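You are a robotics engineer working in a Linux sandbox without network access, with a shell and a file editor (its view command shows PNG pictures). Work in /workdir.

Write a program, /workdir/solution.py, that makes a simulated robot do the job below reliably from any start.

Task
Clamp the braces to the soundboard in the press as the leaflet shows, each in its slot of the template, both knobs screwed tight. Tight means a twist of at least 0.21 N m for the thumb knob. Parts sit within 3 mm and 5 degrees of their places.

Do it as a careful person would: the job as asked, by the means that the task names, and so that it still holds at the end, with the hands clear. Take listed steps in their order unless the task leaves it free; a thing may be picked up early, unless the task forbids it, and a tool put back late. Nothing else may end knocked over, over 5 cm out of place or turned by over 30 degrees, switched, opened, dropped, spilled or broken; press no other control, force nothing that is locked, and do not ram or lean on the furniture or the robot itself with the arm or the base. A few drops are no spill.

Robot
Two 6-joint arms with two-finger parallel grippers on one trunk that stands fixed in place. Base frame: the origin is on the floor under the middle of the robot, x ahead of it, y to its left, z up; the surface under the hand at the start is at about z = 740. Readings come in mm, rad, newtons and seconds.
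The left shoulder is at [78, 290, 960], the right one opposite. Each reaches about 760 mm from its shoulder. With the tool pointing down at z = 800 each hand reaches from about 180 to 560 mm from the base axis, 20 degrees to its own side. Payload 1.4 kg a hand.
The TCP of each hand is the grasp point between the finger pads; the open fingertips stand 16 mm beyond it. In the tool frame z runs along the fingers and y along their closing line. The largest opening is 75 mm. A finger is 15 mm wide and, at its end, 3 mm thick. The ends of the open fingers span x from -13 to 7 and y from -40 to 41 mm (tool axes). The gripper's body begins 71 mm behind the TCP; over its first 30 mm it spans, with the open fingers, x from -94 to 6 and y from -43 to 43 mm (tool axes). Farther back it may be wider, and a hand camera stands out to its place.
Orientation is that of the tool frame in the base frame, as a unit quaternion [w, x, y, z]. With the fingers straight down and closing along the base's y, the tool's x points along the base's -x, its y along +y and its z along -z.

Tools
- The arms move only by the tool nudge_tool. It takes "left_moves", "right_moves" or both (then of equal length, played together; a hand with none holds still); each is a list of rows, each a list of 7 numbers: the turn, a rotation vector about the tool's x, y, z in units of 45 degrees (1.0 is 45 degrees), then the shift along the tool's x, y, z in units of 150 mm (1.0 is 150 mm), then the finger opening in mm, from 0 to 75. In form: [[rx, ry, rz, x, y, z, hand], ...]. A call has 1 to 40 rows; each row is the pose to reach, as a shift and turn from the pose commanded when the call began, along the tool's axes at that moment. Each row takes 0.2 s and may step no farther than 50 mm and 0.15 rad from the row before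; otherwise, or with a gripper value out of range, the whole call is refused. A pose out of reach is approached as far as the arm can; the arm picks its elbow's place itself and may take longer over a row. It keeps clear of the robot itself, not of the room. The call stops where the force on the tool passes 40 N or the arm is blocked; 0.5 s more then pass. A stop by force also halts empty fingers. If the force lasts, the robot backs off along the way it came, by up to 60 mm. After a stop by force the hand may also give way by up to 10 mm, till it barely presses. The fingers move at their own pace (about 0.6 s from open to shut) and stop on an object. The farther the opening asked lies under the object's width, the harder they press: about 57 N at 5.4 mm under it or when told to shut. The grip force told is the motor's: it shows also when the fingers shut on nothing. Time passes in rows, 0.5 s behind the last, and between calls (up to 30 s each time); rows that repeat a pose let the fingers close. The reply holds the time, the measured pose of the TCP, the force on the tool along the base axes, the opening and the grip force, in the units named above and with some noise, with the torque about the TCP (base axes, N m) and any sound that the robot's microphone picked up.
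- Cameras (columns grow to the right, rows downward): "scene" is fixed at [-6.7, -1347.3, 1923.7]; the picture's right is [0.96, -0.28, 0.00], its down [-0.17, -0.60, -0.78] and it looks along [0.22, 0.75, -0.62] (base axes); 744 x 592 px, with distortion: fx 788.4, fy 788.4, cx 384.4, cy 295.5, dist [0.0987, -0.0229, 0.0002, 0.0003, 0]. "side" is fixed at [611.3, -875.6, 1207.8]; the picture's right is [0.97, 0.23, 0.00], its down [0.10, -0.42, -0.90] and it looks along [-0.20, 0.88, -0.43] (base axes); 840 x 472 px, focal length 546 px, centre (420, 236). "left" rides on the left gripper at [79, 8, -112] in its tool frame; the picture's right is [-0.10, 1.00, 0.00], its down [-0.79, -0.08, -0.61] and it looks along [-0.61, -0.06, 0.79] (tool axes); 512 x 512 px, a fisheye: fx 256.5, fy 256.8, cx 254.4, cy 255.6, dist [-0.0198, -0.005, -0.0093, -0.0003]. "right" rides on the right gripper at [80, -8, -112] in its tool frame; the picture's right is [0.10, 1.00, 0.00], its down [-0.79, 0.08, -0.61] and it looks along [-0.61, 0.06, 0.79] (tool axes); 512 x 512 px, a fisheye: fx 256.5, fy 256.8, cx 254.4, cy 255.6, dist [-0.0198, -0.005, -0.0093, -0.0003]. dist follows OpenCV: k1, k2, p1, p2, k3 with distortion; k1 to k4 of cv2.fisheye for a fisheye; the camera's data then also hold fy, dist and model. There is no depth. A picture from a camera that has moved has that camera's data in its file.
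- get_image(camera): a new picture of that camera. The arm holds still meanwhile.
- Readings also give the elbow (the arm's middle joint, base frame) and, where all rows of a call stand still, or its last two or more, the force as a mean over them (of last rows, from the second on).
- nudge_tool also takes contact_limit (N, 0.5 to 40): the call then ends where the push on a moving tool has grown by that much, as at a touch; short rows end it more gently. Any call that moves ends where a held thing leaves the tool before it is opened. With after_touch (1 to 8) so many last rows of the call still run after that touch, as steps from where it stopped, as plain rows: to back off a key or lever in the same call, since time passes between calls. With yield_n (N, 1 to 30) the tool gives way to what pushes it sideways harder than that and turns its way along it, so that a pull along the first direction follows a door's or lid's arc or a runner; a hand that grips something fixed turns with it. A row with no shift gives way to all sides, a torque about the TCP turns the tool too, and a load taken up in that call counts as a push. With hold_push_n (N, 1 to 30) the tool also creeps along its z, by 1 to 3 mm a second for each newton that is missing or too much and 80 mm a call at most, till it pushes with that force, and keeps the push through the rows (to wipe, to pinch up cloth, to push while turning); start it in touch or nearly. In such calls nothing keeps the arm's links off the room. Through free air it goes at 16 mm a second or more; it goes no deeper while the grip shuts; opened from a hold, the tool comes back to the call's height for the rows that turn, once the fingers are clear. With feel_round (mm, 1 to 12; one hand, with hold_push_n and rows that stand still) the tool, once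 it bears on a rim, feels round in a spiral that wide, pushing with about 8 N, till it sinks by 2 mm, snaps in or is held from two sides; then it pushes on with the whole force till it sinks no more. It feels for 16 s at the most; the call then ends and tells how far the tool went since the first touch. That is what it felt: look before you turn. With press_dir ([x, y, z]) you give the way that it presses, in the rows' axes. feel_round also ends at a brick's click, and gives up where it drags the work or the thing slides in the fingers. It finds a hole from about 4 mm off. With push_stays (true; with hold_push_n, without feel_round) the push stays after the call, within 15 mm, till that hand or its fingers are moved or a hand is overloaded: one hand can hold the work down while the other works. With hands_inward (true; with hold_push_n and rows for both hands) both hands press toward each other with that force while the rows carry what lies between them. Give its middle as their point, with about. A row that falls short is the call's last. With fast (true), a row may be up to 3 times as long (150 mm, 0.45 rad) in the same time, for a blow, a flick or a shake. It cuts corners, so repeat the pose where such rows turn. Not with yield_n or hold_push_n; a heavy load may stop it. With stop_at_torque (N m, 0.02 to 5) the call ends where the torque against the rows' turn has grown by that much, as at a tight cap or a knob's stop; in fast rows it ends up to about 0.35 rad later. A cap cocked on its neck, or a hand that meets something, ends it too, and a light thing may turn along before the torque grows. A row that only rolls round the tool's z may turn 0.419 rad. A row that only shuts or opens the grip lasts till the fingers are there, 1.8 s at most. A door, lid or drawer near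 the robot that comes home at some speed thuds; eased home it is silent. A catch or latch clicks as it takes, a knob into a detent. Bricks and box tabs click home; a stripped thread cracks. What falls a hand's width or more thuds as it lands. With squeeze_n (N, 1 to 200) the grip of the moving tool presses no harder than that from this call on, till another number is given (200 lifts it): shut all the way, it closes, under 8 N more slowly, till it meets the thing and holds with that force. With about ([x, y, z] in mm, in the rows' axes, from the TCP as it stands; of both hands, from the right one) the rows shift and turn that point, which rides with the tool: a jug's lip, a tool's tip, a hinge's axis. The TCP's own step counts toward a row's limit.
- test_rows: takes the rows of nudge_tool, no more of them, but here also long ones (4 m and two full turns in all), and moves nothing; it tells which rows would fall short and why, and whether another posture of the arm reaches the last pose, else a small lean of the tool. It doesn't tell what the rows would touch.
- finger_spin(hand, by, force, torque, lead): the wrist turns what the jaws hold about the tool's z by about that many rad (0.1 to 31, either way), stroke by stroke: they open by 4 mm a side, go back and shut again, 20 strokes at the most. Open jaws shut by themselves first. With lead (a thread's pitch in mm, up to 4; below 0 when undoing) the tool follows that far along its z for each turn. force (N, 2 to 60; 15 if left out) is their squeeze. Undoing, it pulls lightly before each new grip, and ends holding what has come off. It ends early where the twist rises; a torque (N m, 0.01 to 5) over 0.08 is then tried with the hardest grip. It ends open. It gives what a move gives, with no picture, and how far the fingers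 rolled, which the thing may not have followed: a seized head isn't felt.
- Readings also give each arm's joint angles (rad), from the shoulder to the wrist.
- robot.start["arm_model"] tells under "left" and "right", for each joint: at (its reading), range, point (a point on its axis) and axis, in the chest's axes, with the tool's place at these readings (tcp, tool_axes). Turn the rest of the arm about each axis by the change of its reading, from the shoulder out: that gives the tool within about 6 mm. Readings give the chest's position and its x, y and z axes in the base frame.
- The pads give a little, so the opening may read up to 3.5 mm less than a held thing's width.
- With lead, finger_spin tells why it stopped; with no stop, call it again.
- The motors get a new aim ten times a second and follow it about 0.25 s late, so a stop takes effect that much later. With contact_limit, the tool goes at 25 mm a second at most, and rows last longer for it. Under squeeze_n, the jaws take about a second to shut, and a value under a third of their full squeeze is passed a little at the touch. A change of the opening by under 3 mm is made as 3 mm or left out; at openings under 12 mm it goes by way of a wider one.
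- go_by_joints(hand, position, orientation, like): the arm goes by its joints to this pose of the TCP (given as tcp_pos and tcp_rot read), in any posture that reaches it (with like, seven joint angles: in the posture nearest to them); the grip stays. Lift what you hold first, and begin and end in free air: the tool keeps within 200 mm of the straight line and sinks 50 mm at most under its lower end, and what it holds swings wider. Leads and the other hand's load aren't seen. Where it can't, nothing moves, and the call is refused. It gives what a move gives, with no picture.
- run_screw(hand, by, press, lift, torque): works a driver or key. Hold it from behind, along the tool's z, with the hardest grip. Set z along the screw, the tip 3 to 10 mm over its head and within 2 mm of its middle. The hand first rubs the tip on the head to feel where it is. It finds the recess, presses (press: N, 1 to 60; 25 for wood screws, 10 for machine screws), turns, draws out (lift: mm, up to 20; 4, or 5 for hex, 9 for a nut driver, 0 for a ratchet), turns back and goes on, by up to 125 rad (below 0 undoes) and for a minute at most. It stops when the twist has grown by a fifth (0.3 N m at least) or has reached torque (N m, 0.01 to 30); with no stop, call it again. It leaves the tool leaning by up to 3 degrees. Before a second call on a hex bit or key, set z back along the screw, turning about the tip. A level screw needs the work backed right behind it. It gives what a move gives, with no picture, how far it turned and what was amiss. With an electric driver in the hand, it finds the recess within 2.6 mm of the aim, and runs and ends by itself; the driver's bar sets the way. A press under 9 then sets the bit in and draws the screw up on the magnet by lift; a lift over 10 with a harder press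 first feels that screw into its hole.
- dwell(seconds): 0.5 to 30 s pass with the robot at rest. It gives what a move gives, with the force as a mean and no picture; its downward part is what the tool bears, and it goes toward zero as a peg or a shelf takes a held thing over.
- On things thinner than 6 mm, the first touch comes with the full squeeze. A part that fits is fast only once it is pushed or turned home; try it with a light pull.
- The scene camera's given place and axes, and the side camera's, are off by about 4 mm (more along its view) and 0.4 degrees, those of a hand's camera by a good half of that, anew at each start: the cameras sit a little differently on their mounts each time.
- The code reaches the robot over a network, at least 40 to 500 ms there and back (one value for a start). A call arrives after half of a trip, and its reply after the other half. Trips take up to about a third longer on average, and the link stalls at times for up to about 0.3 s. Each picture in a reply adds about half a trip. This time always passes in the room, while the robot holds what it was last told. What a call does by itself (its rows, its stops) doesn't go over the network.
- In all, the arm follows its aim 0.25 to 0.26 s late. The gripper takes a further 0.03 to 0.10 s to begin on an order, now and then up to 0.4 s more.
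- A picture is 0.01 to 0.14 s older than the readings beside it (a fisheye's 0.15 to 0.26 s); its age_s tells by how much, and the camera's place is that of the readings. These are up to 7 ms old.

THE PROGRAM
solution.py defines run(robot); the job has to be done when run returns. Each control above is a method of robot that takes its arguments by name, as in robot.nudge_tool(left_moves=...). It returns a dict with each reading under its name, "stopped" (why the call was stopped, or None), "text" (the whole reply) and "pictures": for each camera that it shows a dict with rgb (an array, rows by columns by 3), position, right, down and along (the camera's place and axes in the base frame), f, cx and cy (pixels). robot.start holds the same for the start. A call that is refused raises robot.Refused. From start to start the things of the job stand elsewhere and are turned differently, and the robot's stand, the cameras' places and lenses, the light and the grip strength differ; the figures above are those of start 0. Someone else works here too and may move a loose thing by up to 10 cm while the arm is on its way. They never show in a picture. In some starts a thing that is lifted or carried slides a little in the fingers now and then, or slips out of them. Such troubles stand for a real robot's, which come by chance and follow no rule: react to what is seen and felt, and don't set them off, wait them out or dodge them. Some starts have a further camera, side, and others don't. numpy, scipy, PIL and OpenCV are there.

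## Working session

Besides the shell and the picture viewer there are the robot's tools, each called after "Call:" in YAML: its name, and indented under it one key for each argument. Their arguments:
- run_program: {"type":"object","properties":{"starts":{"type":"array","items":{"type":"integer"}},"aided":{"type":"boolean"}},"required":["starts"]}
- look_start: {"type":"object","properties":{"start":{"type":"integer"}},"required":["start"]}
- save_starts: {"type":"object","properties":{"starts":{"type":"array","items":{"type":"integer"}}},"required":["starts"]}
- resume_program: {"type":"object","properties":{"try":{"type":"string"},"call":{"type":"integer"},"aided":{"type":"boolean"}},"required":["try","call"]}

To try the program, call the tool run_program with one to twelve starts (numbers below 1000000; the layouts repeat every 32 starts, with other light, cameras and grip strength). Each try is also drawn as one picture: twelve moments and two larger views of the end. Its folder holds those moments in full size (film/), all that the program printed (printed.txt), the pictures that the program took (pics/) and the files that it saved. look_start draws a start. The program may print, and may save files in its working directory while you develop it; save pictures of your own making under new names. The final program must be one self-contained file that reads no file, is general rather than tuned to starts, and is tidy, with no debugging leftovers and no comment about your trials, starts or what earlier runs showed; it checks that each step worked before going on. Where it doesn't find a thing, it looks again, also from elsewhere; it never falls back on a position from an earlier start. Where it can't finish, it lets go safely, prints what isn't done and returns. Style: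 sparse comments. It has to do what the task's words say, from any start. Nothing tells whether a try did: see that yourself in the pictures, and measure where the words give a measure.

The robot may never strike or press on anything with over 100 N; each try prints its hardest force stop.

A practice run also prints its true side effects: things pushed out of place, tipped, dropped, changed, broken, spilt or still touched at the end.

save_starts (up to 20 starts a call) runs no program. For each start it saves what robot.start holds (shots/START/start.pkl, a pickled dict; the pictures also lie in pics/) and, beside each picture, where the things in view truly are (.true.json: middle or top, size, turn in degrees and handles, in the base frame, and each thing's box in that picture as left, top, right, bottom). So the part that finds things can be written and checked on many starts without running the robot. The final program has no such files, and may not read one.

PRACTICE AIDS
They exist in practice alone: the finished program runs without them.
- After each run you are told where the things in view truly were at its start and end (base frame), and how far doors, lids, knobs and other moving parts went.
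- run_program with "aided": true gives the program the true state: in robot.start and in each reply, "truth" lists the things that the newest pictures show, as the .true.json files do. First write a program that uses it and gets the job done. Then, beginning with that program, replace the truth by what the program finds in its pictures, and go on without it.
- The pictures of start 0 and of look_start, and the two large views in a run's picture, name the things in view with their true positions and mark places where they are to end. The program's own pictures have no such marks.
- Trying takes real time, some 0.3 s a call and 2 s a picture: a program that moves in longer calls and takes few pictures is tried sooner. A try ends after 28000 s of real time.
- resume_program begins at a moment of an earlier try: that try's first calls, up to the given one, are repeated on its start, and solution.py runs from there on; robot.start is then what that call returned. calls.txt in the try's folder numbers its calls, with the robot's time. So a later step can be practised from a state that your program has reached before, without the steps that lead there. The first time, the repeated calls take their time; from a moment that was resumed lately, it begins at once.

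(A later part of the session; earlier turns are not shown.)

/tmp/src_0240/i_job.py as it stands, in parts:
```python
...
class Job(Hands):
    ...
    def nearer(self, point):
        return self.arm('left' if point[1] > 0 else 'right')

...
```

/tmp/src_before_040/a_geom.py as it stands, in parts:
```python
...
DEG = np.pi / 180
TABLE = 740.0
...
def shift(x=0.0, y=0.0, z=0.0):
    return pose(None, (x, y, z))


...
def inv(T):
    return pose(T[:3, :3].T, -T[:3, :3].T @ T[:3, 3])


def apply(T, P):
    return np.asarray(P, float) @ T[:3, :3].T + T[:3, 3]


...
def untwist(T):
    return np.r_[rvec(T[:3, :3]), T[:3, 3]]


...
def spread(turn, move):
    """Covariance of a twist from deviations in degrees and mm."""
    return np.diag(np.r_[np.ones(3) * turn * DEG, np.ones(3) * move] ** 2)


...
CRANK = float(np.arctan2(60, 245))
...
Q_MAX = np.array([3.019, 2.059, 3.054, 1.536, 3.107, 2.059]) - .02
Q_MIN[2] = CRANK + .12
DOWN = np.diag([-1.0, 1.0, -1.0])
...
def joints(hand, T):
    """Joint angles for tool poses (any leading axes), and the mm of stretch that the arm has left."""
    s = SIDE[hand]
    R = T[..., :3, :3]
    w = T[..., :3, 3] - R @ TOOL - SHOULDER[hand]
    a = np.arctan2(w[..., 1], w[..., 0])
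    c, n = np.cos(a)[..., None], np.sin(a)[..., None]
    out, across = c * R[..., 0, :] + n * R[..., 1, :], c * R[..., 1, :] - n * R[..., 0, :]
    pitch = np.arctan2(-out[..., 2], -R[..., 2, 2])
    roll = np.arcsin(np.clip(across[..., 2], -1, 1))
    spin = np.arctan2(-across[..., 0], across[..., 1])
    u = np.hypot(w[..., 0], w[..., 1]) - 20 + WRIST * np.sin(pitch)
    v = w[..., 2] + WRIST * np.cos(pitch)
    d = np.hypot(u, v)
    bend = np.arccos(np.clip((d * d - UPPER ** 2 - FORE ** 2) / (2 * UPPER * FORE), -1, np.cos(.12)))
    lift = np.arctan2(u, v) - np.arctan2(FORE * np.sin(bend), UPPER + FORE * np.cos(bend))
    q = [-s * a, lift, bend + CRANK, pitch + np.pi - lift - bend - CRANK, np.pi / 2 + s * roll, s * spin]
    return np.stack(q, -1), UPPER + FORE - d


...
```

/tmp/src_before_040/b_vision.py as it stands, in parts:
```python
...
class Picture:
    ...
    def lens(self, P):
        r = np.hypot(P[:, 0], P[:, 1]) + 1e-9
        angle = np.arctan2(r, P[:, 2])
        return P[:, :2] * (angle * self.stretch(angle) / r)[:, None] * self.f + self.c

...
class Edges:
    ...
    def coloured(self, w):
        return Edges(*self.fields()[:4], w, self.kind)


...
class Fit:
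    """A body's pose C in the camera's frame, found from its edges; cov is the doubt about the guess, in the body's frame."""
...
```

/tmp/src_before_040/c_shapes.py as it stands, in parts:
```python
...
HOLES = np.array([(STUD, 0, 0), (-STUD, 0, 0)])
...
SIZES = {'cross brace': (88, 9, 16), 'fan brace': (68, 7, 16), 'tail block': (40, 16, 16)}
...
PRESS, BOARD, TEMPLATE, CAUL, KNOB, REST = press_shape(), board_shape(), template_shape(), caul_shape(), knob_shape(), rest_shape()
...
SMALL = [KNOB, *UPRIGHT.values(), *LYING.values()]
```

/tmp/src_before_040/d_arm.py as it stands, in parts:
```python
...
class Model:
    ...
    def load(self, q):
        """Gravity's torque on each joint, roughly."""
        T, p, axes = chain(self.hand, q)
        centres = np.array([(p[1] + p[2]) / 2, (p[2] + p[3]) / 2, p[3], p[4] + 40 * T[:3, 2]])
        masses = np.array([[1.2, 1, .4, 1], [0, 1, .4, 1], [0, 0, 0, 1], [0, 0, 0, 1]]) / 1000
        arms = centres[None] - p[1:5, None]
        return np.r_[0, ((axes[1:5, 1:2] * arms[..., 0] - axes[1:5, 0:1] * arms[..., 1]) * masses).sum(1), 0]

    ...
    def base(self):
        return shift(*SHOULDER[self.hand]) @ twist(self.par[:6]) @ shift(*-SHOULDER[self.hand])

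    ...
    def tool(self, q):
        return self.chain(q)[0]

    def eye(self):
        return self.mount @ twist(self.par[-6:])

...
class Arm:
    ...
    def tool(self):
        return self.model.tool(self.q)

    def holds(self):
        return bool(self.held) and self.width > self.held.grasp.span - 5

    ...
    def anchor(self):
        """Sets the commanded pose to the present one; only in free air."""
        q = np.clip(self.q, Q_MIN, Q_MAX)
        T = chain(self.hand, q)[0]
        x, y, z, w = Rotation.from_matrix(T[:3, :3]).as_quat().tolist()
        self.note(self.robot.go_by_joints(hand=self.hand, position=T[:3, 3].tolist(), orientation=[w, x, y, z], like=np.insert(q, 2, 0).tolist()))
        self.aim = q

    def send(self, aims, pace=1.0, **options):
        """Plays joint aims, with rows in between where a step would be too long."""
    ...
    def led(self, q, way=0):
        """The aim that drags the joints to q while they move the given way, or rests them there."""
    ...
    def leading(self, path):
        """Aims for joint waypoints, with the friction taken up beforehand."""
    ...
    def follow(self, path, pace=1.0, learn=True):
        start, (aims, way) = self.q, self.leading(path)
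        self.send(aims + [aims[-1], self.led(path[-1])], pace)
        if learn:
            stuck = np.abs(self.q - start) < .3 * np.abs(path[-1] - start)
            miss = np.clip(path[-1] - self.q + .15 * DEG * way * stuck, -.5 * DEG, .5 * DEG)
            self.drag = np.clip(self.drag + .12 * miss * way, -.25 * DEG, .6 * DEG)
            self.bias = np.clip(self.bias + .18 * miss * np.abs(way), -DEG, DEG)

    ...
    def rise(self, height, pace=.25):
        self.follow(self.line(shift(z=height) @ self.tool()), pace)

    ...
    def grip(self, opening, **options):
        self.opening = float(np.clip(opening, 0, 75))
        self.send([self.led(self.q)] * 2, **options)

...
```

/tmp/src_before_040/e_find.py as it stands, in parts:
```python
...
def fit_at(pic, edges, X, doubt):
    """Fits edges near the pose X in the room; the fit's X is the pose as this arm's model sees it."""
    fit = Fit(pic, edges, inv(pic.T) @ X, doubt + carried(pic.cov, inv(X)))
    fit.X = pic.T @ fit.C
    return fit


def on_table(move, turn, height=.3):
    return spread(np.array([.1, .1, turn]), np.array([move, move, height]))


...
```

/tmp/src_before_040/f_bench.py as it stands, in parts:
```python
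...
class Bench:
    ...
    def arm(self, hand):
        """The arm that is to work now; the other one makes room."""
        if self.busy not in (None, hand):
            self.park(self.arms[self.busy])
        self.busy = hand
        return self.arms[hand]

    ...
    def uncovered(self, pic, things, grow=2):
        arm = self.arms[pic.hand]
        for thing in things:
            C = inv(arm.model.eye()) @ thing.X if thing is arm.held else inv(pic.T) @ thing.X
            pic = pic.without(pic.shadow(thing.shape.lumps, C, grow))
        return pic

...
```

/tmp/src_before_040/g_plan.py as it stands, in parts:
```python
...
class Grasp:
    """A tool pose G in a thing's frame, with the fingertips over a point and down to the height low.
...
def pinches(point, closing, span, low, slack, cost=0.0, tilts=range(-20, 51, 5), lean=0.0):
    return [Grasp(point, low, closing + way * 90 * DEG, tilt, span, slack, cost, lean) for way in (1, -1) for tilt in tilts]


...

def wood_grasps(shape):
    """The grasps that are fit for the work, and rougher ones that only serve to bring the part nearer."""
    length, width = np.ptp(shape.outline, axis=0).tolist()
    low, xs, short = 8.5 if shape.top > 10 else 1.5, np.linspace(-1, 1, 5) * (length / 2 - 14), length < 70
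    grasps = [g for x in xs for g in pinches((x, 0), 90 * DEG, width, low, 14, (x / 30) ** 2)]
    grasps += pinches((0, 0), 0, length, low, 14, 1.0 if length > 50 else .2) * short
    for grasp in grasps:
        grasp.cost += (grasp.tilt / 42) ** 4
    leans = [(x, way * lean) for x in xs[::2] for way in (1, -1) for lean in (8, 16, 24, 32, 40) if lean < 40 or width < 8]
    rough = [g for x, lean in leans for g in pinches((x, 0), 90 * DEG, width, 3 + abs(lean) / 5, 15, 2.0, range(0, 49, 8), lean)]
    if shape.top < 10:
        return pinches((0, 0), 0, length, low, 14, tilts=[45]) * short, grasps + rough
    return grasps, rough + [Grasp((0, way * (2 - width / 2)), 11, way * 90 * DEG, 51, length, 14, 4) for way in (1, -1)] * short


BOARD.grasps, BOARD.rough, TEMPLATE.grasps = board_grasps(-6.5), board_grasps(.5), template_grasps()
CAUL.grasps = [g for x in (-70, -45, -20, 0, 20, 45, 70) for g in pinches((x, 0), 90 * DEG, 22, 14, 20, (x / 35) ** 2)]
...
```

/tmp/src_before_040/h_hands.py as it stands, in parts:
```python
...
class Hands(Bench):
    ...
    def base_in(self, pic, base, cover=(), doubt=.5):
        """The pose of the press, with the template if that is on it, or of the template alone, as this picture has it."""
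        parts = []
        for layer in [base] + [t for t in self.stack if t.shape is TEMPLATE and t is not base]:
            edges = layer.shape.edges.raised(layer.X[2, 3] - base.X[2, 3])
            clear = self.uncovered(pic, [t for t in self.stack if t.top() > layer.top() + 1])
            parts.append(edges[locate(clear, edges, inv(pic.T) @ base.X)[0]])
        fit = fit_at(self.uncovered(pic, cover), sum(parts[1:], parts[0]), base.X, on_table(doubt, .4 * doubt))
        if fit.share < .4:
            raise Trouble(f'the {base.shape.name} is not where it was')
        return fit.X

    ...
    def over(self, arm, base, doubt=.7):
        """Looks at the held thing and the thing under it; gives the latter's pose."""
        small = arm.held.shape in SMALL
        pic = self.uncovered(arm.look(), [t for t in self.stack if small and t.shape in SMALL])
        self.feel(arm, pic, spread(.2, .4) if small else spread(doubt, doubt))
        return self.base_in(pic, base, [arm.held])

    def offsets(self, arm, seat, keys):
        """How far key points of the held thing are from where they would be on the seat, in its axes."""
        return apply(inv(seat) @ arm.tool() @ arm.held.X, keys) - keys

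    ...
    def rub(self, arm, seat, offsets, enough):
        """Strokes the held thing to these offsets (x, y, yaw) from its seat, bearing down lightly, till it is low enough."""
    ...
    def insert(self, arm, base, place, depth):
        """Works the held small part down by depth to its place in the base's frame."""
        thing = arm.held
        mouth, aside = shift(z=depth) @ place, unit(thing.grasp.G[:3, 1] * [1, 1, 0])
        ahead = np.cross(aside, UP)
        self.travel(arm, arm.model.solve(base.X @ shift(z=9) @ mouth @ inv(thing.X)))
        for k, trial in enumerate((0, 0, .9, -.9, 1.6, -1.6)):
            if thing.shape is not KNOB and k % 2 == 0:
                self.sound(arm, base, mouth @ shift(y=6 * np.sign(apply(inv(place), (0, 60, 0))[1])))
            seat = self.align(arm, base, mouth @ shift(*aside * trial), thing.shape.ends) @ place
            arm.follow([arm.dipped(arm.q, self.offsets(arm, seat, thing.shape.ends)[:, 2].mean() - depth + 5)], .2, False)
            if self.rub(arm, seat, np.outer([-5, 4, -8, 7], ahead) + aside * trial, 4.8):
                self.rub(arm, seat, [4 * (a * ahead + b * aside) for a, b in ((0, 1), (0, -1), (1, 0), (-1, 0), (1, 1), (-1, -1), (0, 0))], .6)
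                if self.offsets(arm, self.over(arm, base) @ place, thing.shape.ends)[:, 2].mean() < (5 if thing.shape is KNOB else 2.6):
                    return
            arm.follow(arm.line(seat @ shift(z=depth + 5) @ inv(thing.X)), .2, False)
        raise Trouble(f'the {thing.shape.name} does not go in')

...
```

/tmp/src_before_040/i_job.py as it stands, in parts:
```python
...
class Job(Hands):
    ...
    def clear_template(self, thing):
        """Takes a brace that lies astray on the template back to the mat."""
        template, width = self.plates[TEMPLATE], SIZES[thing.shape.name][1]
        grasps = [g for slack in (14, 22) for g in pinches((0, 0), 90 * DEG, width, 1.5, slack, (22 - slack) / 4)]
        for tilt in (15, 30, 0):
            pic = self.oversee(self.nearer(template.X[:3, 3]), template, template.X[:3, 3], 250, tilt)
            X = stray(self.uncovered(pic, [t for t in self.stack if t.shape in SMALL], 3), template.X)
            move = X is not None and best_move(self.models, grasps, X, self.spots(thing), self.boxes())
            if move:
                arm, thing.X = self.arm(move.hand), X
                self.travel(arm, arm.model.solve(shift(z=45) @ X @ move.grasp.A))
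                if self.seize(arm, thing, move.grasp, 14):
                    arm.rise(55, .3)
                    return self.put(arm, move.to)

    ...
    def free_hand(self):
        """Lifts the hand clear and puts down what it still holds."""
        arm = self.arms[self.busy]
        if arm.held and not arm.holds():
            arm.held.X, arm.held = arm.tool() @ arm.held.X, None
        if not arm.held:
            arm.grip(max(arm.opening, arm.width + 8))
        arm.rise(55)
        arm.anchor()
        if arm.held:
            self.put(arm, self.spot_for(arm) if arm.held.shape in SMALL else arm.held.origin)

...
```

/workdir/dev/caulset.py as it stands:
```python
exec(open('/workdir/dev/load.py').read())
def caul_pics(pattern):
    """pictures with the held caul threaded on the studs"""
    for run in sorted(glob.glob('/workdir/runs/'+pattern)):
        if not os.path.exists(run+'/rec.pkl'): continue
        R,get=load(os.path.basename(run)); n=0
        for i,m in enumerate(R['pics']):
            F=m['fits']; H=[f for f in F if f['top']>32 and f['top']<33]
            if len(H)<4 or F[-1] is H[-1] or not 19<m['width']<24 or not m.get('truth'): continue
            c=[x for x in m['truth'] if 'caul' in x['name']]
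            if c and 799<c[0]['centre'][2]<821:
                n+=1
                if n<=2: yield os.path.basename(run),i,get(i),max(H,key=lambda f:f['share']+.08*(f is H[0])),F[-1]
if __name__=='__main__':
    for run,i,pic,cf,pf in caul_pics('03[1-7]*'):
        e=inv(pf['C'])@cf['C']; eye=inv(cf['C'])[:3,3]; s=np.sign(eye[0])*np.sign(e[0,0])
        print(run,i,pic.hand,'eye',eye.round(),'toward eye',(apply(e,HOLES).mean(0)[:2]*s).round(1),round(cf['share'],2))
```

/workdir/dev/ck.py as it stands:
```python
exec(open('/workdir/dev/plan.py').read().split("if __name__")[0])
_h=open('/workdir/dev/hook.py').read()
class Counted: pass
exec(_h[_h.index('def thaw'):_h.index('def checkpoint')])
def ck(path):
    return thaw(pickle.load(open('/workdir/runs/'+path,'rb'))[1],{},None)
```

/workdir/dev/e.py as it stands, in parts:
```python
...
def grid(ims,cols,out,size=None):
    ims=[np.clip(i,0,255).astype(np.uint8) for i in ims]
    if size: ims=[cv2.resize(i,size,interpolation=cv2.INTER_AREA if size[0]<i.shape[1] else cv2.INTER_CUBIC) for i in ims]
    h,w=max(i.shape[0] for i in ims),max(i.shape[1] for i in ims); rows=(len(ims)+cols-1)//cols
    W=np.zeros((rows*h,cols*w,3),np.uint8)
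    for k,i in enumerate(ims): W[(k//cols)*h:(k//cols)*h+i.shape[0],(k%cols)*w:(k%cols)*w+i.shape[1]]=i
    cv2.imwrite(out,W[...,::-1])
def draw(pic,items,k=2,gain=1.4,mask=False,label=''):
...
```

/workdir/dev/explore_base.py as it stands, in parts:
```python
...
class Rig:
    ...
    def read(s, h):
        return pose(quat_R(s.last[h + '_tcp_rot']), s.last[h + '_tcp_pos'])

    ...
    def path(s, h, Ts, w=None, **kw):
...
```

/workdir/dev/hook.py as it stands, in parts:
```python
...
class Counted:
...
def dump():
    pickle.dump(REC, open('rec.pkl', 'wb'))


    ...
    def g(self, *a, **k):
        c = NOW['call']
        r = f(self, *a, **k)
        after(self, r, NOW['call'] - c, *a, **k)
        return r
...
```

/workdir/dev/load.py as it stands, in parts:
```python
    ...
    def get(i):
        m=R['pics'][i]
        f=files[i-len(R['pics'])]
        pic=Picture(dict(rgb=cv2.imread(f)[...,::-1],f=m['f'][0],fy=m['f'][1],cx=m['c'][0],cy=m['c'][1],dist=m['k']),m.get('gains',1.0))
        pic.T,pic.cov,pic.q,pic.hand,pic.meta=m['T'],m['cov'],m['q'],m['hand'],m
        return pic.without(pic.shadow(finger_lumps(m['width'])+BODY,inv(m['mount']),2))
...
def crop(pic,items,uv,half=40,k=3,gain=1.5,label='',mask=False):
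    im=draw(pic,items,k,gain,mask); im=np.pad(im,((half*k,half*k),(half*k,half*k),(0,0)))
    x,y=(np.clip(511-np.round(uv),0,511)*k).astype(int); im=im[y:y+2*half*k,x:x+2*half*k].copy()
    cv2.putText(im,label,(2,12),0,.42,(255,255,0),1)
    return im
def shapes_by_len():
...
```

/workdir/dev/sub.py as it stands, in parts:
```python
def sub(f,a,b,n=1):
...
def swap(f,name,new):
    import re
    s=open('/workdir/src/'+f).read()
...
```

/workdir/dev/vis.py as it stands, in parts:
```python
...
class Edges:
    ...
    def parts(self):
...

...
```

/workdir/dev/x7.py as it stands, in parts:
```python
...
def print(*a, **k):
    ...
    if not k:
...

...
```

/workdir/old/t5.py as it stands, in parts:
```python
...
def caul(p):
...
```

```bash
cd /workdir && cat > /tmp/e1.py <<'EOF'
exec(open('dev/sub.py').read())
sub('a_geom.py','Q_MIN[2] = CRANK + .12','Q_MIN[2] = CRANK + .2')
sub('a_geom.py','-1, np.cos(.12)))','-1, np.cos(.2)))')
sub('d_arm.py','''        start, (aims, way) = self.q, self.leading(path)
        self.send(aims + [aims[-1], self.led(path[-1])], pace)
''','''        start, (aims, way), repeats = self.q, self.leading(path), 3 if self.stretched() else 1
        self.send(aims + [aims[-1]] * repeats + [self.led(path[-1])] * repeats, pace)
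''')
sub('d_arm.py','''    def holds(self):''','''    def stretched(self):
        """Whether the elbow is so nearly straight that it is slow to take up a new aim."""
        return self.q[2] < CRANK + 36 * DEG

    def holds(self):''')
sub('d_arm.py','''        self.send([self.led(self.q)] * 2, **options)''','''        self.send([self.aim if self.stretched() else self.led(self.q)] * 2, **options)''')
sub('i_job.py','''        arm.rise(55)
        arm.anchor()''','''        if arm.tool()[2, 3] < TABLE + 130:
            arm.rise(55)
        arm.anchor()''')
swap('g_plan.py','wood_grasps','''
def wood_grasps(shape):
    """The grasps that are fit for the work, and rougher ones that only serve to bring the part nearer."""
    length, width = np.ptp(shape.outline, axis=0).tolist()
    xs, short, thin = np.linspace(-1, 1, 5) * (length / 2 - 14), length < 70, width < 8
    if shape.top < 10:
        return pinches((0, 0), 0, length, 1.5, 14, tilts=[45]) * short, [g for x in xs for g in pinches((x, 0), 90 * DEG, width, 1.5, 14, (x / 30) ** 2)]
    sides = [g for x in xs for g in pinches((x, 0), 90 * DEG, width, 8.5, 14, (x / 30) ** 2)]
    ends = pinches((0, 0), 0, length, 8.5, 14, .6 if thin else .2) * short
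    for grasp in sides + ends:
        grasp.cost += (grasp.tilt / (30 if grasp.span < 8 else 42)) ** 4
    leans = [(x, way * lean) for x in xs[::2] for way in (1, -1) for lean in (0, 8, 16, 24, 32, 40) if lean < 40 or thin]
    rough = [g for x, lean in leans for g in pinches((x, 0), 90 * DEG, width, 3 + abs(lean) / 5, 15, 2.0, range(0, 49, 8), lean)]
    rough += [Grasp((0, way * (2 - width / 2)), 11, way * 90 * DEG, tilt, length, 14, tilt - 47) for way in (1, -1) for tilt in (51, 54)] * short
    return [g for g in sides if g.tilt <= 40 or not thin] + ends, rough
''')
sub('h_hands.py','''        fit = fit_at(self.uncovered(pic, cover), sum(parts[1:], parts[0]), base.X, on_table(doubt, .4 * doubt))
        if fit.share < .4:''','''        pic, edges = self.uncovered(pic, cover), sum(parts[1:], parts[0])
        fit = fit_at(pic, edges, base.X, on_table(doubt, .4 * doubt))
        if fit.share < .6:
            fit = max([fit] + [fit_at(pic, edges, base.X, spread(move / 4, move)) for move in (2, 4, 8)], key=lambda f: f.share)
        if fit.share < .4:''')
EOF
python3 /tmp/e1.py && python3 - <<'EOF'
exec(open('/workdir/dev/load.py').read())
for run in ('037_start107','037_start113','037_start97'):
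    for l in open(f'/workdir/runs/{run}/log.txt'):
        if 'not where it was' in l: print(run,l.strip())
EOF
sed -n 1,400p runs/037_start107/log.txt | grep -B4 -A6 "press is not where" | cut -c1-200;  sed -n 1,400p runs/037_start113/log.txt | grep -B4 -A6 "press is not where" | cut -c1-200
```

```text
037_start107 [1748s c932 p146] ## Trouble: the press is not where it was
037_start113 [1667s c960 p262] ## Trouble: the press is not where it was
037_start97 [659s c377 p104] ## Trouble: the template is not where it was
[1673s c889 p145]    stroke right 50 71 -29 most 0.02 idle 0.13 calls 10
[1697s c902 p145]    stroke right 50 71 -29 most 0.02 idle 0.13 calls 10
[1721s c915 p145]    stroke right 50 71 -29 most 0.06 idle 0.13 calls 10
[1742s c929 p145]    stroke right 50 71 -29 most 0.35 idle 0.13 calls 11
[1748s c932 p146] ## Trouble: the press is not where it was
[1755s c937 p147] press [601.68  39.9 ] 101.2 [0.79] [([604, 49, 770], -78, 0)]
[1770s c947 p148]    stroke right 50 70 -30 most 0.38 idle 0.13 calls 4
[1776s c950 p149] proud knob 0.6 [0.74, 0.76] [([577, 177, 801], -86, 0), ([631, -80, 801], -44, 0)]
[1776s c950 p149] done tightening the right knob real 1711
[1803s c964 p150]    stroke left 30 46 -74 most 0.37 idle 0.09 calls 8
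[1808s c967 p151] proud knob 0.7 [0.71, 0.71] [([577, 177, 801], -87, 0), ([631, -80, 801], -44, 0)]
[1634s c949 p258]    keys [-1.87 -0.48 25.83 -1.87 -0.44 25.66] shares [0.71, 0.71, 0.52, 0.28, 0.31, 0.22, 0.26, 0.22, 0.28, 0.2, 0.16, 0.23, 0.47, 0.23, 0.11, 0.12, 0.95]
[1643s c951 p259]    keys [-1.93 -0.5  25.8  -1.93 -0.09 25.7 ] shares [0.75, 0.75, 0.56, 0.32, 0.32, 0.35, 0.28, 0.26, 0.29, 0.24, 0.15, 0.21, 0.47, 0.19, 0.1, 0.11, 0.98]
[1652s c953 p260]    keys [-2.06 -0.64 23.2  -2.05  0.58 25.62] shares [0.76, 0.75, 0.57, 0.39, 0.46, 0.19, 0.29, 0.24, 0.22, 0.25, 0.15, 0.23, 0.44, 0.19, 0.1, 0.12, 0.98]
[1659s c955 p261]    keys [-2.08 -0.26 19.67 -2.08 -0.27 19.32] shares [0.74, 0.74, 0.36, 0.35, 0.31, 0.31, 0.28, 0.28, 0.32, 0.34, 0.15, 0.24, 0.37, 0.22, 0.12, 0.1, 0.97]
[1667s c960 p262] ## Trouble: the press is not where it was
[1674s c965 p263] press [575.36 -24.97] 84.9 [0.77] [([576, -13, 770], -94, 0)]
[1675s c967 p264] again caul [ -0.     0.01   1.47 574.62 -24.68 785.58] [([577, -13, 799], -94, 0)]
[1678s c969 p265] proud caul 1.9 [0.83, 0.72, 0.74, 0.73, 0.73] [([577, -13, 799], -94, 0)]
[1678s c969 p265] done the caul real 1759
[1686s c972 p266] scan [385.   0.] []
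[1689s c974 p267] scan [330 250] ['knob17@526,481 0.64']
```

```bash
cd /workdir && cat > /tmp/t1.py <<'EOF'
exec(open('/workdir/dev/ck.py').read())
ims=[]
_F=Fit.__init__
log=[]
def F(self,pic,E,guess,cov,reach=None):
    _F(self,pic,E,guess,cov,reach); log.append((E,self))
Fit.__init__=F
for run,k,i,base in (('037_start107',14,146,'p'),('037_start113',10,262,'p'),('037_start97',7,104,'t')):
    b=ck(f'{run}/ck_{k}.pkl'); R,get=load(run); pic=get(i)
    B=b.press if base=='p' else b.plates[TEMPLATE]
    g=pic.meta['fits'][-1]; X=pic.T@g['guess']; mv=X@inv(B.X)
    for t in [b.press]+b.stack: t.X=mv@t.X
    log.clear()
    try: r=b.base_in(pic,B); print(run,untwist(inv(B.X)@r))
    except Trouble as e: print(run,e)
    print([round(f.share,2) for E,f in log],[round(f['share'],2) for f in pic.meta['fits']])
    E,f=max(log,key=lambda e:e[1].share)
    ims.append(draw(pic,[(E,f.C)],1))
grid(ims,3,'/tmp/o.png')
EOF
python3 /tmp/t1.py
```

```text
037_start107 [ 0.    0.    0.01  0.51  6.99 -3.02]
[0.37, 0.7, 0.74, 0.75] [0.37]
037_start113 [-0.01 -0.   -0.    0.75 -3.12  3.59]
[0.22, 0.76, 0.77, 0.76] [0.23]
037_start97 [-0.01 -0.    0.01  4.47  2.77  0.96]
[0.56, 0.79, 0.8, 0.8] [0.35]
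```

View /tmp/o.png

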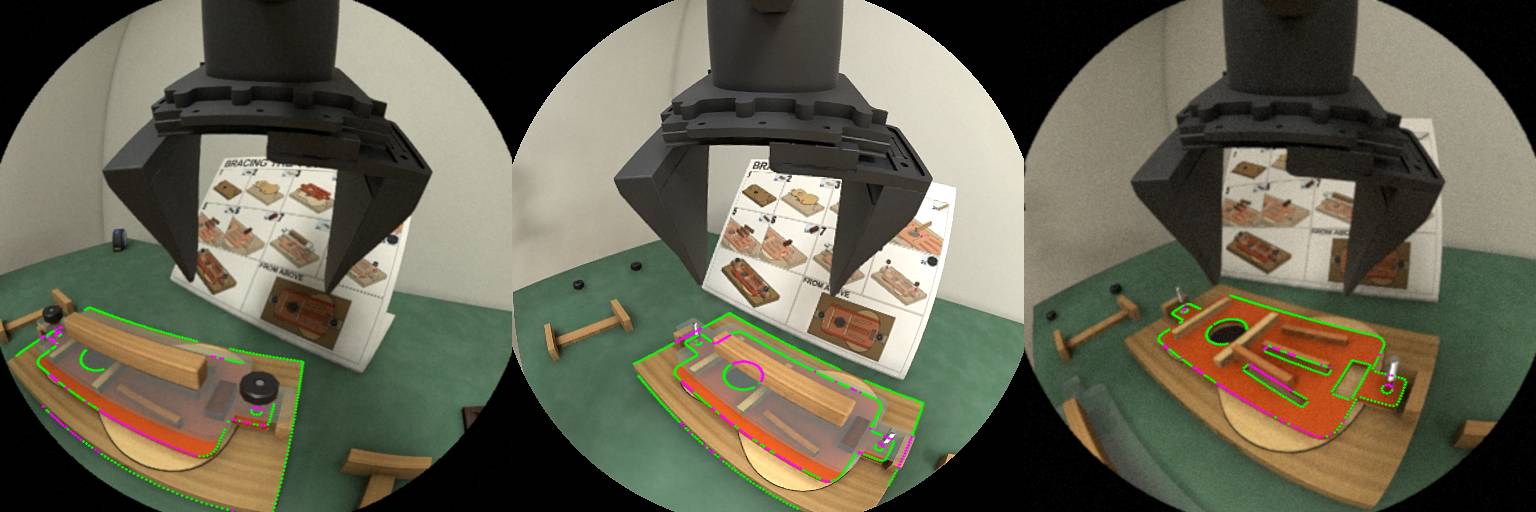

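```bash
cd /workdir && sed -n 88,104p runs/037_start109/log.txt | cut -c1-200; cat > /tmp/t2.py <<'EOF'
exec(open('/workdir/dev/load.py').read())
import sys
run=sys.argv[1]; R,get=load(run); S=shapes_by_len(); ims=[]
for i in map(int,sys.argv[2:]):
    pic=get(i); F=[f for f in pic.meta['fits'] if f['E'] in S and S[f['E']] in SMALL]
    if len(F)<4: continue
    E=S[F[0]['E']].edges.coloured((0,0,0)); step=(F[1]['guess'][:3,3]-F[0]['guess'][:3,3])/2
    fits=[Fit(pic,E,shift(*step*d)@F[0]['guess'],F[0]['cov']) for d in (-8,-6,-4,-2,0,2,4,6)]
    print(i,[round(f.share,2) for f in fits],[f.good for f in fits])
    b=max(fits,key=lambda f:f.share)
    uv=pic.lens(F[0]['C'][None,:3,3])[0]
    ims+=[crop(pic,[(E,fits[4].C)],uv,70,2,1.4,f'{i}'),crop(pic,[(E,b.C)],uv,70,2,1.4,f'{i} best')]
grid(ims,4,'/tmp/o.png')
EOF
python3 /tmp/t2.py 037_start109 93 94 95 96 97 98
```

```text
[610s c330 p88]    mend 1 [-0.13  0.17  0.41  0.02  0.    0.  ]
[610s c331 p89]    keys [ 1.13 -0.6   9.71  1.13 -0.89  9.44] shares [0.61, 0.16, 0.63, 0.05, 0.95]
[613s c332 p89]    rub True [0.1 1.3 1.9]: [0.1 1.3 1.9]
[639s c339 p89]    rub False [0.1 1.3 1.9]: [ 4.1 -2.5  2.4] [-1.2 -3.6  2.5] [ 2.2 -8.2  2.5] [ 2.7 -0.2  2.4] [ 3.4 -6.   2.1] [-1.6  1.6  2.7] [ 0.4 -1.7  2.7]
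[639s c340 p90]    keys [-1.88 -3.5   3.37 -1.88 -3.24  3.22] shares [0.31, 0.43, 0.24, 0.14, 0.96]
[644s c343 p91]    keys [ 0.27 -0.13  3.49  0.29  0.24  5.01] shares [0.13, 0.15, 0.13, 0.33, 0.96]
[646s c345 p92]    keys [-0.69  1.61 -4.29 -0.66  1.87 -2.33] shares [0.43, 0.17, 0.19, 0.14, 0.93]
[648s c346 p92]    sound [-1.25 -0.19 -4.72]
[655s c351 p93]    mend 4 [ 0.17  0.35  0.35 -0.15  0.12  0.  ]
[655s c352 p94]    keys [ 2.01 -1.32 11.75  2.05 -2.15 13.9 ] shares [0.39, 0.26, 0.23, 0.16, 0.9]
[673s c357 p94]    rub False [ 1.  -0.5  7.6]: [2.  1.  7.1] [ 1.7 -6.4  6.7] [2.3 4.3 5.8] [-0.7  0.7  4.8]
[679s c361 p95]    mend 2 [0.13 0.17 0.12 0.   0.   0.  ]
[684s c365 p96]    mend 3 [-0.15 -0.07 -0.04  0.    0.    0.  ]
[684s c366 p97]    keys [-0.49 -1.14 10.4  -0.49 -1.32 10.95] shares [0.12, 0.62, 0.56, 0.45, 0.95]
[687s c367 p97]    rub True [-2.8  0.9  1.1]: [-2.8  0.9  1.1]
[714s c374 p97]    rub False [-2.8  0.9  1.1]: [ 3.  -2.9  0.8] [-1.6 -3.2  1.2] [ 2.  -7.9  1.2] [0.9 0.7 1.1] [ 4.6 -5.9  0.7] [-1.6  1.4  1.2] [ 1.1 -2.4  1. ]
[714s c375 p98]    keys [ 0.73 -2.71  1.39  0.73 -2.51  1.05] shares [0.19, 0.17, 0.17, 0.27, 0.94]
93 [0.23, 0.08, 0.33, 0.73, 0.26, 0.36, 0.25, 0.08] [8, 3, 13, 30, 11, 16, 12, 4]
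94 [0.14, 0.22, 0.15, 0.56, 0.37, 0.13, 0.12, 0.08] [5, 8, 6, 23, 16, 6, 6, 4]
95 [0.09, 0.17, 0.13, 0.49, 0.37, 0.13, 0.1, 0.31] [3, 6, 5, 20, 16, 6, 5, 16]
96 [0.11, 0.03, 0.1, 0.41, 0.19, 0.17, 0.04, 0.37] [4, 1, 4, 17, 8, 8, 2, 19]
97 [0.51, 0.56, 0.18, 0.06, 0.06, 0.35, 0.25, 0.23] [21, 24, 8, 3, 3, 19, 19, 17]
98 [0.71, 0.26, 0.38, 0.04, 0.1, 0.07, 0.11, 0.17] [29, 11, 17, 2, 5, 4, 8, 13]
```

View /tmp/o.png

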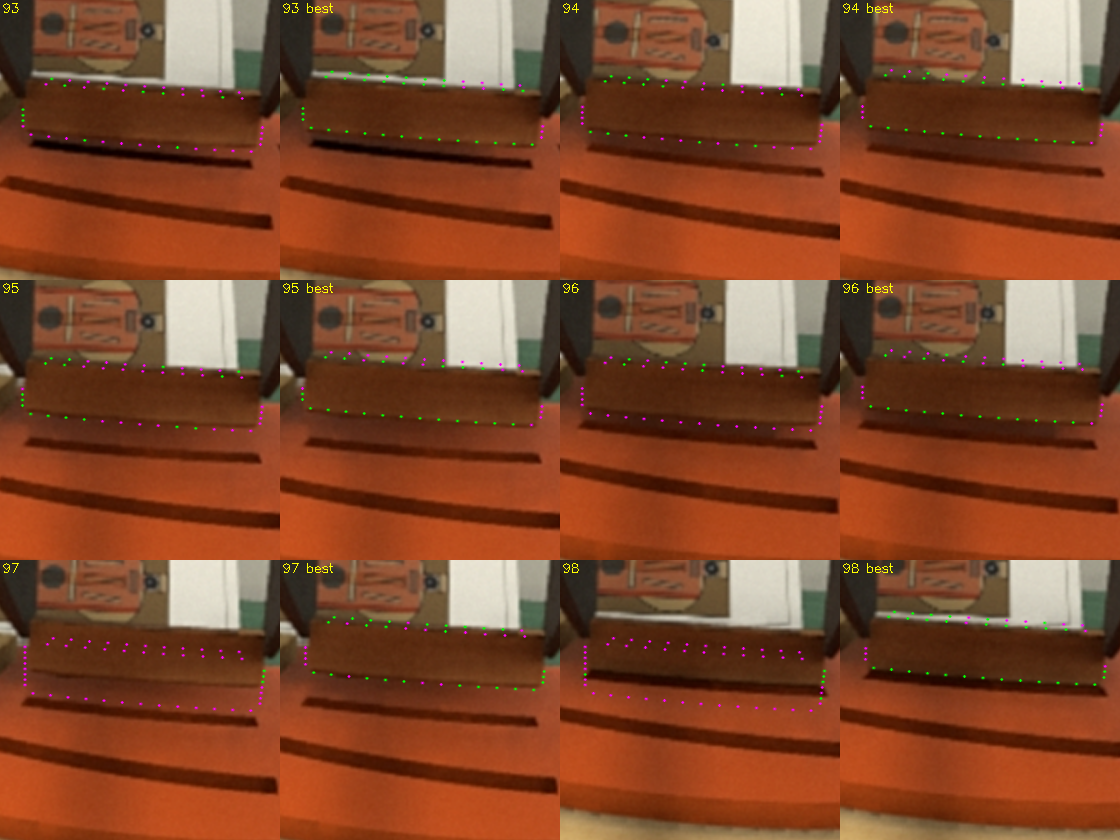

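```bash
cd /workdir && cat > /tmp/e2.py <<'EOF'
exec(open('dev/sub.py').read())
sub('h_hands.py','''                self.rub(arm, seat, [4 * (a * ahead + b * aside) for a, b in ((0, 1), (0, -1), (1, 0), (-1, 0), (1, 1), (-1, -1), (0, 0))], .6)
                if self.offsets(arm, self.over(arm, base) @ place, thing.shape.ends)[:, 2].mean() < (5 if thing.shape is KNOB else 2.6):
                    return
''','''                down = self.rub(arm, seat, [4 * (a * ahead + b * aside) for a, b in ((0, 1), (0, -1), (1, 0), (-1, 0), (1, 1), (-1, -1), (0, 0))], .6)
                if self.offsets(arm, self.over(arm, base) @ place, thing.shape.ends)[:, 2].mean() < (5 if thing.shape is KNOB else 2.6):
                    return
                if not down and thing.shape is not KNOB:  # it has been pushed askew in the fingers
                    break
''')
sub('i_job.py','''        template, width = self.plates[TEMPLATE], SIZES[thing.shape.name][1]
        grasps = [g for slack in (14, 22) for g in pinches((0, 0), 90 * DEG, width, 1.5, slack, (22 - slack) / 4)]
''','''        template, (length, width, _) = self.plates[TEMPLATE], SIZES[thing.shape.name]
        grasps = [g for slack in (14, 22) for g in pinches((0, 0), 90 * DEG, width, 1.5, slack, (22 - slack) / 4)]
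        grasps += pinches((0, 0), 0, length, 1.5, 14, 2.0) * (length < 70)
''')
EOF
python3 /tmp/e2.py; grep -n "took.*caul\|drew\|caul" runs/037_start113/log.txt | cut -c1-180; awk 'NR>=150 && NR<=215' runs/037_start113/log.txt | cut -c1-170
```

```text
121:[777s c441 p111] drew 20 13
122:[788s c448 p113] took @397,-36 lean 0 caul right tilt 50 [ 0.    0.   19.12] span 22 width 21.8 calls 7
189:[1060s c626 p169] ## Trouble: the caul does not go onto the studs
192:[1080s c638 p171] again caul [ -0.01  -0.03   1.49 406.53 -21.12 738.46] [([407, -13, 757], -94, 0)]
193:[1097s c648 p173] took @402,-32 lean 0 caul right tilt 50 [ 0.    0.   19.12] span 22 width 21.8 calls 10
255:[1379s c831 p224] ## Trouble: the caul does not go onto the studs
258:[1404s c846 p226] again caul [ -0.01  -0.03   1.48 409.36 -17.01 738.32] [([410, -9, 757], -94, 0)]
259:[1426s c859 p228] took @404,-28 lean 0 caul right tilt 50 [ 0.    0.   19.12] span 22 width 21.8 calls 13
281:[1578s c927 p249] proud caul 8.8 [0.78, 0.24, 0.38, 0.39, 0.74] [([577, -13, 806], -94, 0)]
282:[1590s c935 p251] took @575,-35 lean 0 caul right tilt 50 [ 0.    0.   19.12] span 22 width 21.8 calls 8
294:[1675s c967 p264] again caul [ -0.     0.01   1.47 574.62 -24.68 785.58] [([577, -13, 799], -94, 0)]
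295:[1678s c969 p265] proud caul 1.9 [0.83, 0.72, 0.74, 0.73, 0.73] [([577, -13, 799], -94, 0)]
296:[1678s c969 p265] done the caul real 1759
[920s c534 p137]    mend 1 [ 0.68 -0.13 -0.18 -0.13 -0.46  0.  ]
[920s c535 p138]    mend 0 [ 0.61 -0.25  0.02 -0.17 -0.48  0.  ]
[920s c536 p139]    mend 0 [ 0.59 -0.25  0.07 -0.16 -0.47  0.  ]
[920s c537 p140]    keys [-0.26 -1.4   8.02 -0.23 -0.83  3.59] shares [0.73, 0.73, 0.34, 0.19, 0.3, 0.29, 0.19, 0.24, 0.09, 0.18, 0.17, 0.16, 0.28, 0.24, 0.08, 0.08, 0.98
[923s c539 p141]    keys [-0.94 -0.4   3.3  -0.92  0.01  0.6 ] shares [0.69, 0.69, 0.36, 0.32, 0.27, 0.28, 0.23, 0.24, 0.29, 0.29, 0.17, 0.15, 0.31, 0.32, 0.07, 0.14, 1.0
[931s c541 p141]    rub False [-0.9 -0.2  2. ]: [ 3.6 -3.3  1.5] [-0.8 -2.9  2.7]
[931s c542 p142]    keys [-0.9  -1.95  3.79 -0.88 -2.62  0.67] shares [0.68, 0.68, 0.35, 0.3, 0.32, 0.27, 0.28, 0.23, 0.22, 0.22, 0.17, 0.19, 0.32, 0.27, 0.11, 0.14, 0.99
[936s c545 p143]    mend 1 [-0.32  0.13  0.2   0.   -0.75  0.  ]
[944s c551 p144]    mend 5 [-0.47  0.52  0.32  0.   -0.53  0.  ]
[947s c554 p145]    mend 2 [ 0.92 -0.1  -0.24  0.   -0.41  0.  ]
[947s c555 p146]    keys [-0.2  -0.37  6.43 -0.17  0.57  2.64] shares [0.66, 0.55, 0.15, 0.26, 0.3, 0.15, 0.23, 0.19, 0.11, 0.13, 0.16, 0.2, 0.17, 0.15, 0.08, 0.09, 1.0]
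[949s c557 p147]    keys [-0.27 -0.08  4.2  -0.25  0.91  0.72] shares [0.67, 0.67, 0.36, 0.31, 0.23, 0.29, 0.26, 0.23, 0.25, 0.1, 0.18, 0.15, 0.26, 0.21, 0.1, 0.12, 0.96]
[957s c559 p147]    rub False [-0.3  0.4  2.5]: [ 4.8 -2.9  2.2] [-2.8 -2.   1.7]
[957s c560 p148]    keys [-2.82 -1.02  2.38 -2.81 -1.72  0.42] shares [0.65, 0.65, 0.37, 0.29, 0.23, 0.23, 0.24, 0.21, 0.29, 0.1, 0.14, 0.21, 0.27, 0.25, 0.06, 0.11, 0.99
[964s c564 p149]    mend 2 [ 0.08  0.39 -0.2   0.    0.    0.  ]
[967s c567 p150]    mend 2 [ 0.02  0.16 -0.18  0.   -0.24  0.  ]
[967s c568 p151]    keys [ 0.93 -0.91  6.15  0.95 -0.08  3.35] shares [0.65, 0.65, 0.17, 0.24, 0.27, 0.14, 0.22, 0.2, 0.21, 0.12, 0.17, 0.19, 0.25, 0.21, 0.06, 0.09, 0.98
[970s c570 p152]    keys [ 0.93 -0.2   2.81  0.94  0.41  0.66] shares [0.63, 0.63, 0.2, 0.26, 0.25, 0.27, 0.21, 0.23, 0.22, 0.11, 0.17, 0.17, 0.2, 0.27, 0.1, 0.12, 0.99]
[978s c572 p152]    rub False [0.9 0.1 1.7]: [ 5.2 -5.9  1.7] [-1.7 -2.2  2.6]
[978s c573 p153]    keys [-1.49 -0.84  4.09 -1.46 -2.62  0.73] shares [0.67, 0.66, 0.36, 0.18, 0.26, 0.39, 0.26, 0.2, 0.21, 0.12, 0.16, 0.2, 0.22, 0.13, 0.1, 0.14, 1.0]
[987s c579 p154]    mend 4 [-0.61  0.   -0.19  0.   -0.74  0.  ]
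[987s c580 p155]    mend 0 [-0.57  0.52 -0.02  0.   -0.65  0.  ]
[992s c584 p156]    mend 3 [-0.43 -0.11 -0.16  0.   -0.55  0.  ]
[992s c585 p157]    keys [0.82 0.12 5.76 0.87 1.24 1.05] shares [0.67, 0.65, 0.21, 0.26, 0.16, 0.12, 0.2, 0.18, 0.16, 0.13, 0.12, 0.18, 0.22, 0.16, 0.07, 0.11, 0.99]
[994s c587 p158]    keys [ 0.35 -0.12  5.56  0.4   1.28  0.86] shares [0.66, 0.66, 0.33, 0.19, 0.21, 0.26, 0.26, 0.2, 0.21, 0.16, 0.13, 0.18, 0.26, 0.34, 0.1, 0.12, 0.98]
[1002s c589 p158]    rub False [0.4 0.6 3.2]: [ 3.9 -0.4  1.3] [-1.3 -2.1  3.5]
[1002s c590 p159]    keys [-1.38 -1.76  5.3  -1.34 -2.92  0.7 ] shares [0.66, 0.66, 0.35, 0.18, 0.28, 0.35, 0.25, 0.24, 0.19, 0.19, 0.17, 0.21, 0.22, 0.21, 0.12, 0.1, 1.0
[1009s c594 p160]    mend 2 [ 0.21 -0.19 -0.18  0.06 -0.34  0.  ]
[1020s c602 p161]    mend 7 [-0.18  0.14  0.27  0.17  0.    0.  ]
[1024s c606 p162]    mend 3 [-0.07  0.1  -0.32  0.   -0.26  0.  ]
[1024s c607 p163]    keys [ 0.67 -1.28  4.85  0.69 -0.62  1.71] shares [0.66, 0.52, 0.22, 0.24, 0.18, 0.09, 0.22, 0.2, 0.22, 0.12, 0.17, 0.2, 0.21, 0.18, 0.08, 0.09, 1.0]
[1027s c609 p164]    keys [ 0.38 -1.2   3.07  0.4  -0.49  0.65] shares [0.67, 0.66, 0.25, 0.21, 0.32, 0.2, 0.19, 0.23, 0.16, 0.16, 0.16, 0.19, 0.3, 0.27, 0.11, 0.13, 1.0]
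[1035s c611 p164]    rub False [ 0.4 -0.8  1.9]: [ 4.5 -3.9  1.4] [-1.1 -3.2  2.3]
[1035s c612 p165]    keys [-0.63 -1.78  3.14 -0.62 -2.6   0.68] shares [0.68, 0.68, 0.68, 0.23, 0.31, 0.21, 0.25, 0.24, 0.17, 0.1, 0.17, 0.21, 0.29, 0.22, 0.12, 0.12, 1.0
[1046s c619 p166]    mend 5 [ 0.31  0.18  0.34  0.   -0.29  0.  ]
[1046s c620 p167]    keys [-0.17 -0.87  4.62 -0.16  0.02  1.83] shares [0.68, 0.48, 0.19, 0.18, 0.2, 0.12, 0.23, 0.2, 0.2, 0.13, 0.15, 0.21, 0.16, 0.25, 0.07, 0.09, 0.99]
[1049s c622 p168]    keys [-0.89 -0.32  3.32 -0.87  0.38  0.64] shares [0.67, 0.67, 0.65, 0.24, 0.28, 0.24, 0.23, 0.23, 0.19, 0.09, 0.16, 0.21, 0.29, 0.24, 0.12, 0.13, 0.
[1057s c624 p168]    rub False [-0.9  0.   2. ]: [ 5.5 -4.2  1.8] [-2.5 -2.3  2.7]
[1057s c625 p169]    keys [-3.03 -1.93  3.98 -3.01 -2.26  0.63] shares [0.7, 0.7, 0.7, 0.22, 0.29, 0.21, 0.24, 0.25, 0.16, 0.11, 0.16, 0.24, 0.2, 0.28, 0.1, 0.08, 1.0]
[1060s c626 p169] ## Trouble: the caul does not go onto the studs
[1075s c634 p169] put [  0.     0.     1.49 401.12 -26.02 740.  ]
[1078s c636 p170] press [574.91 -24.46] 85.0 [0.87] [([576, -13, 770], -94, 0)]
[1080s c638 p171] again caul [ -0.01  -0.03   1.49 406.53 -21.12 738.46] [([407, -13, 757], -94, 0)]
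[1097s c648 p173] took @402,-32 lean 0 caul right tilt 50 [ 0.    0.   19.12] span 22 width 21.8 calls 10
[1110s c657 p174]    mend 7 [ 0.08 -0.69 -0.61  0.27  0.    0.  ]
[1114s c660 p175]    mend 2 [0.06 0.45 0.   0.   0.12 0.  ]
[1122s c667 p176]    mend 6 [0.29 0.33 0.41 0.21 0.   0.  ]
[1122s c668 p177]    keys [ 0.74 -0.06  1.2   0.75 -0.78  2.59] shares [0.73, 0.71, 0.29, 0.25, 0.21, 0.15, 0.2, 0.23, 0.13, 0.11, 0.16, 0.25, 0.26, 0.22, 0.1, 0.1, 1.0]
[1125s c670 p178]    keys [ 1.75  0.92  1.15  1.76 -0.97  0.87] shares [0.73, 0.73, 0.4, 0.26, 0.23, 0.23, 0.23, 0.25, 0.3, 0.25, 0.16, 0.22, 0.26, 0.24, 0.09, 0.13, 1.0]
[1133s c672 p178]    rub False [ 1.8 -0.   1. ]: [ 4.4 -2.1  1.7] [-1.2 -1.6  2.9]
[1133s c673 p179]    keys [-1.44  0.08  4.17 -1.4  -2.33  0.76] shares [0.75, 0.74, 0.36, 0.29, 0.29, 0.28, 0.25, 0.21, 0.36, 0.32, 0.14, 0.25, 0.28, 0.19, 0.1, 0.11, 1.0
[1139s c677 p180]    mend 2 [-0.56  0.07 -0.15  0.   -0.47  0.  ]
[1139s c678 p181]    mend 0 [-0.37  0.5   0.06  0.   -0.49  0.  ]
[1139s c679 p182]    keys [-0.04 -1.87  7.05  0.   -0.63  2.54] shares [0.71, 0.65, 0.28, 0.22, 0.27, 0.17, 0.22, 0.2, 0.09, 0.1, 0.14, 0.19, 0.27, 0.15, 0.09, 0.09, 1.0]
[1142s c681 p183]    keys [-0.44 -1.6   4.04 -0.42 -0.15  0.61] shares [0.67, 0.67, 0.35, 0.26, 0.27, 0.28, 0.28, 0.24, 0.33, 0.27, 0.15, 0.23, 0.27, 0.27, 0.12, 0.13, 1.
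[1150s c683 p183]    rub False [-0.4 -0.9  2.3]: [ 4.3 -1.7  1.5] [-0.9 -2.3  2.5]
[1150s c684 p184]    keys [-0.09 -0.29  3.82 -0.07 -1.77  0.67] shares [0.69, 0.69, 0.36, 0.35, 0.24, 0.24, 0.28, 0.23, 0.33, 0.24, 0.19, 0.22, 0.21, 0.22, 0.1, 0.11, 1.0
[1159s c690 p185]    mend 4 [ 0.72 -0.21  0.2   0.    0.    0.  ]
[1162s c693 p186]    mend 2 [ 0.17  0.13 -0.24  0.29 -0.04  0.  ]
[1162s c694 p187]    keys [-0.66 -0.65  2.15 -0.66  0.11  0.79] shares [0.66, 0.65, 0.31, 0.29, 0.27, 0.12, 0.21, 0.23, 0.05, 0.11, 0.17, 0.15, 0.23, 0.25, 0.09, 0.13, 0.
[1165s c696 p188]    keys [-1.03 -0.65  1.77 -1.02  0.18  0.59] shares [0.66, 0.65, 0.35, 0.28, 0.27, 0.25, 0.27, 0.24, 0.4, 0.1, 0.18, 0.22, 0.32, 0.24, 0.1, 0.11, 1.0]
[1174s c698 p188]    rub False [-1.  -0.2  1.2]: [ 4.5 -4.   1.7] [-1.  -1.4  2.5]
[1174s c699 p189]    keys [-0.57 -0.05  3.65 -0.55 -1.32  0.63] shares [0.7, 0.69, 0.39, 0.3, 0.24, 0.24, 0.26, 0.22, 0.34, 0.25, 0.17, 0.21, 0.19, 0.24, 0.1, 0.13, 1.0]
[1178s c702 p190]    mend 1 [ 0.4  -0.28 -0.11  0.   -0.35  0.  ]
[1178s c703 p191]    keys [-0.01 -0.12  6.36  0.02  0.15  2.65] shares [0.71, 0.59, 0.21, 0.21, 0.32, 0.14, 0.25, 0.2, 0.24, 0.16, 0.18, 0.18, 0.25, 0.11, 0.09, 0.11, 0.9
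[1181s c705 p192]    keys [-0.04  0.33  3.5  -0.02  0.6   0.76] shares [0.73, 0.73, 0.39, 0.23, 0.24, 0.26, 0.29, 0.21, 0.24, 0.1, 0.18, 0.17, 0.3, 0.28, 0.1, 0.14, 0.98]
```

```bash
cd /workdir && cat > /tmp/t3.py <<'EOF'
exec(open('/workdir/dev/caulset.py').read().split("if __name__")[0])
D=[]
for run,i,pic,cf,pf in caul_pics('03[1-7]*'):
    e=inv(pf['C'])@cf['C']; eye=inv(cf['C'])[:3,3]; s=np.sign(eye[0])*np.sign(e[0,0])
    print(run,i,pic.hand,'eye',eye.round(),'toward eye',(apply(e,HOLES).mean(0)[:2]*s).round(1),round(e[2,3],1),round(cf['share'],2))
    m=dict(pic.meta); D.append((run,i,pic.img.astype(np.uint8),pic.free,pic.f,pic.c,pic.k,cf,pf))
pickle.dump(D,open('/tmp/caul.pkl','wb'))
R,get=load('037_start113')
ims=[]
for i in (258,259):
    pic=get(i); F=[f for f in pic.meta['fits'] if 32<f['top']<33]
    ims.append(draw(pic,[(CAUL.edges.coloured((0,0,0)),F[0]['C'])] if i==258 else [],2)[200:,130:900])
grid(ims,2,'/tmp/o.png')
EOF
python3 /tmp/t3.py
```

```text
034_start72 49 right eye [170.   9.  41.] toward eye [ 1.9 -0.6] 37.6 0.76
034_start72 50 right eye [171.   9.  41.] toward eye [-0.4  0.2] 25.8 0.75
035_start75 52 left eye [145.  -5.  53.] toward eye [ 4.  15.4] 31.4 0.62
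035_start75 53 left eye [146.  -3.  48.] toward eye [ 3.3 11.2] 20.8 0.65
036_start75 8 left eye [168.  -8.  42.] toward eye [0.4 0.2] 25.7 0.64
036_start75 9 left eye [168.  -8.  41.] toward eye [-0.1  0.1] 19.9 0.6
037_start100 186 left eye [146.  -7.  40.] toward eye [2.5 0.3] 24.9 0.54
037_start100 187 left eye [146.  -7.  40.] toward eye [ 1.3 -0.3] 26.2 0.58
037_start104 158 right eye [-165.   -6.   37.] toward eye [0.4 0.1] 36.8 0.72
037_start104 159 right eye [-164.   -6.   37.] toward eye [0.4 0.6] 25.0 0.71
037_start107 120 left eye [-165.    8.   41.] toward eye [0.7 0.5] 38.8 0.66
037_start107 121 left eye [-165.    8.   41.] toward eye [-0.7  0.2] 26.2 0.66
037_start113 238 right eye [-146.   -9.   39.] toward eye [ 1.9 -0.4] 39.3 0.68
037_start113 239 right eye [-145.  -10.   39.] toward eye [1.9 0. ] 25.8 0.76
037_start114 121 left eye [-144.    6.   41.] toward eye [2.3 0.4] 38.9 0.65
037_start114 122 left eye [-144.    6.   41.] toward eye [1.6 0.1] 21.1 0.62
037_start116 116 right eye [-131.   -8.   90.] toward eye [0.5 0.1] 38.7 0.81
037_start116 117 right eye [-131.   -8.   90.] toward eye [-1.1  1.4] 26.2 0.81
037_start120 119 right eye [-137.   -6.   77.] toward eye [ 0.2 -0.1] 37.1 0.74
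037_start120 120 right eye [-137.   -6.   77.] toward eye [-0.1  0.4] 26.2 0.73
037_start121 115 right eye [ 54.   7. 152.] toward eye [-1.6  0.4] 35.7 0.81
037_start121 116 right eye [ 54.   7. 152.] toward eye [-0.2 -0.2] 25.5 0.9
037_start97 142 right eye [146.   8.  41.] toward eye [-1.2  0.6] 25.8 0.7
037_start97 143 right eye [146.   8.  41.] toward eye [2.9 0.6] 19.9 0.65
037_start98 99 left eye [-118.    9.  110.] toward eye [0.4 0.4] 37.9 0.84
037_start98 100 left eye [-119.    9.  110.] toward eye [ 0.4 -0. ] 24.7 0.87
```

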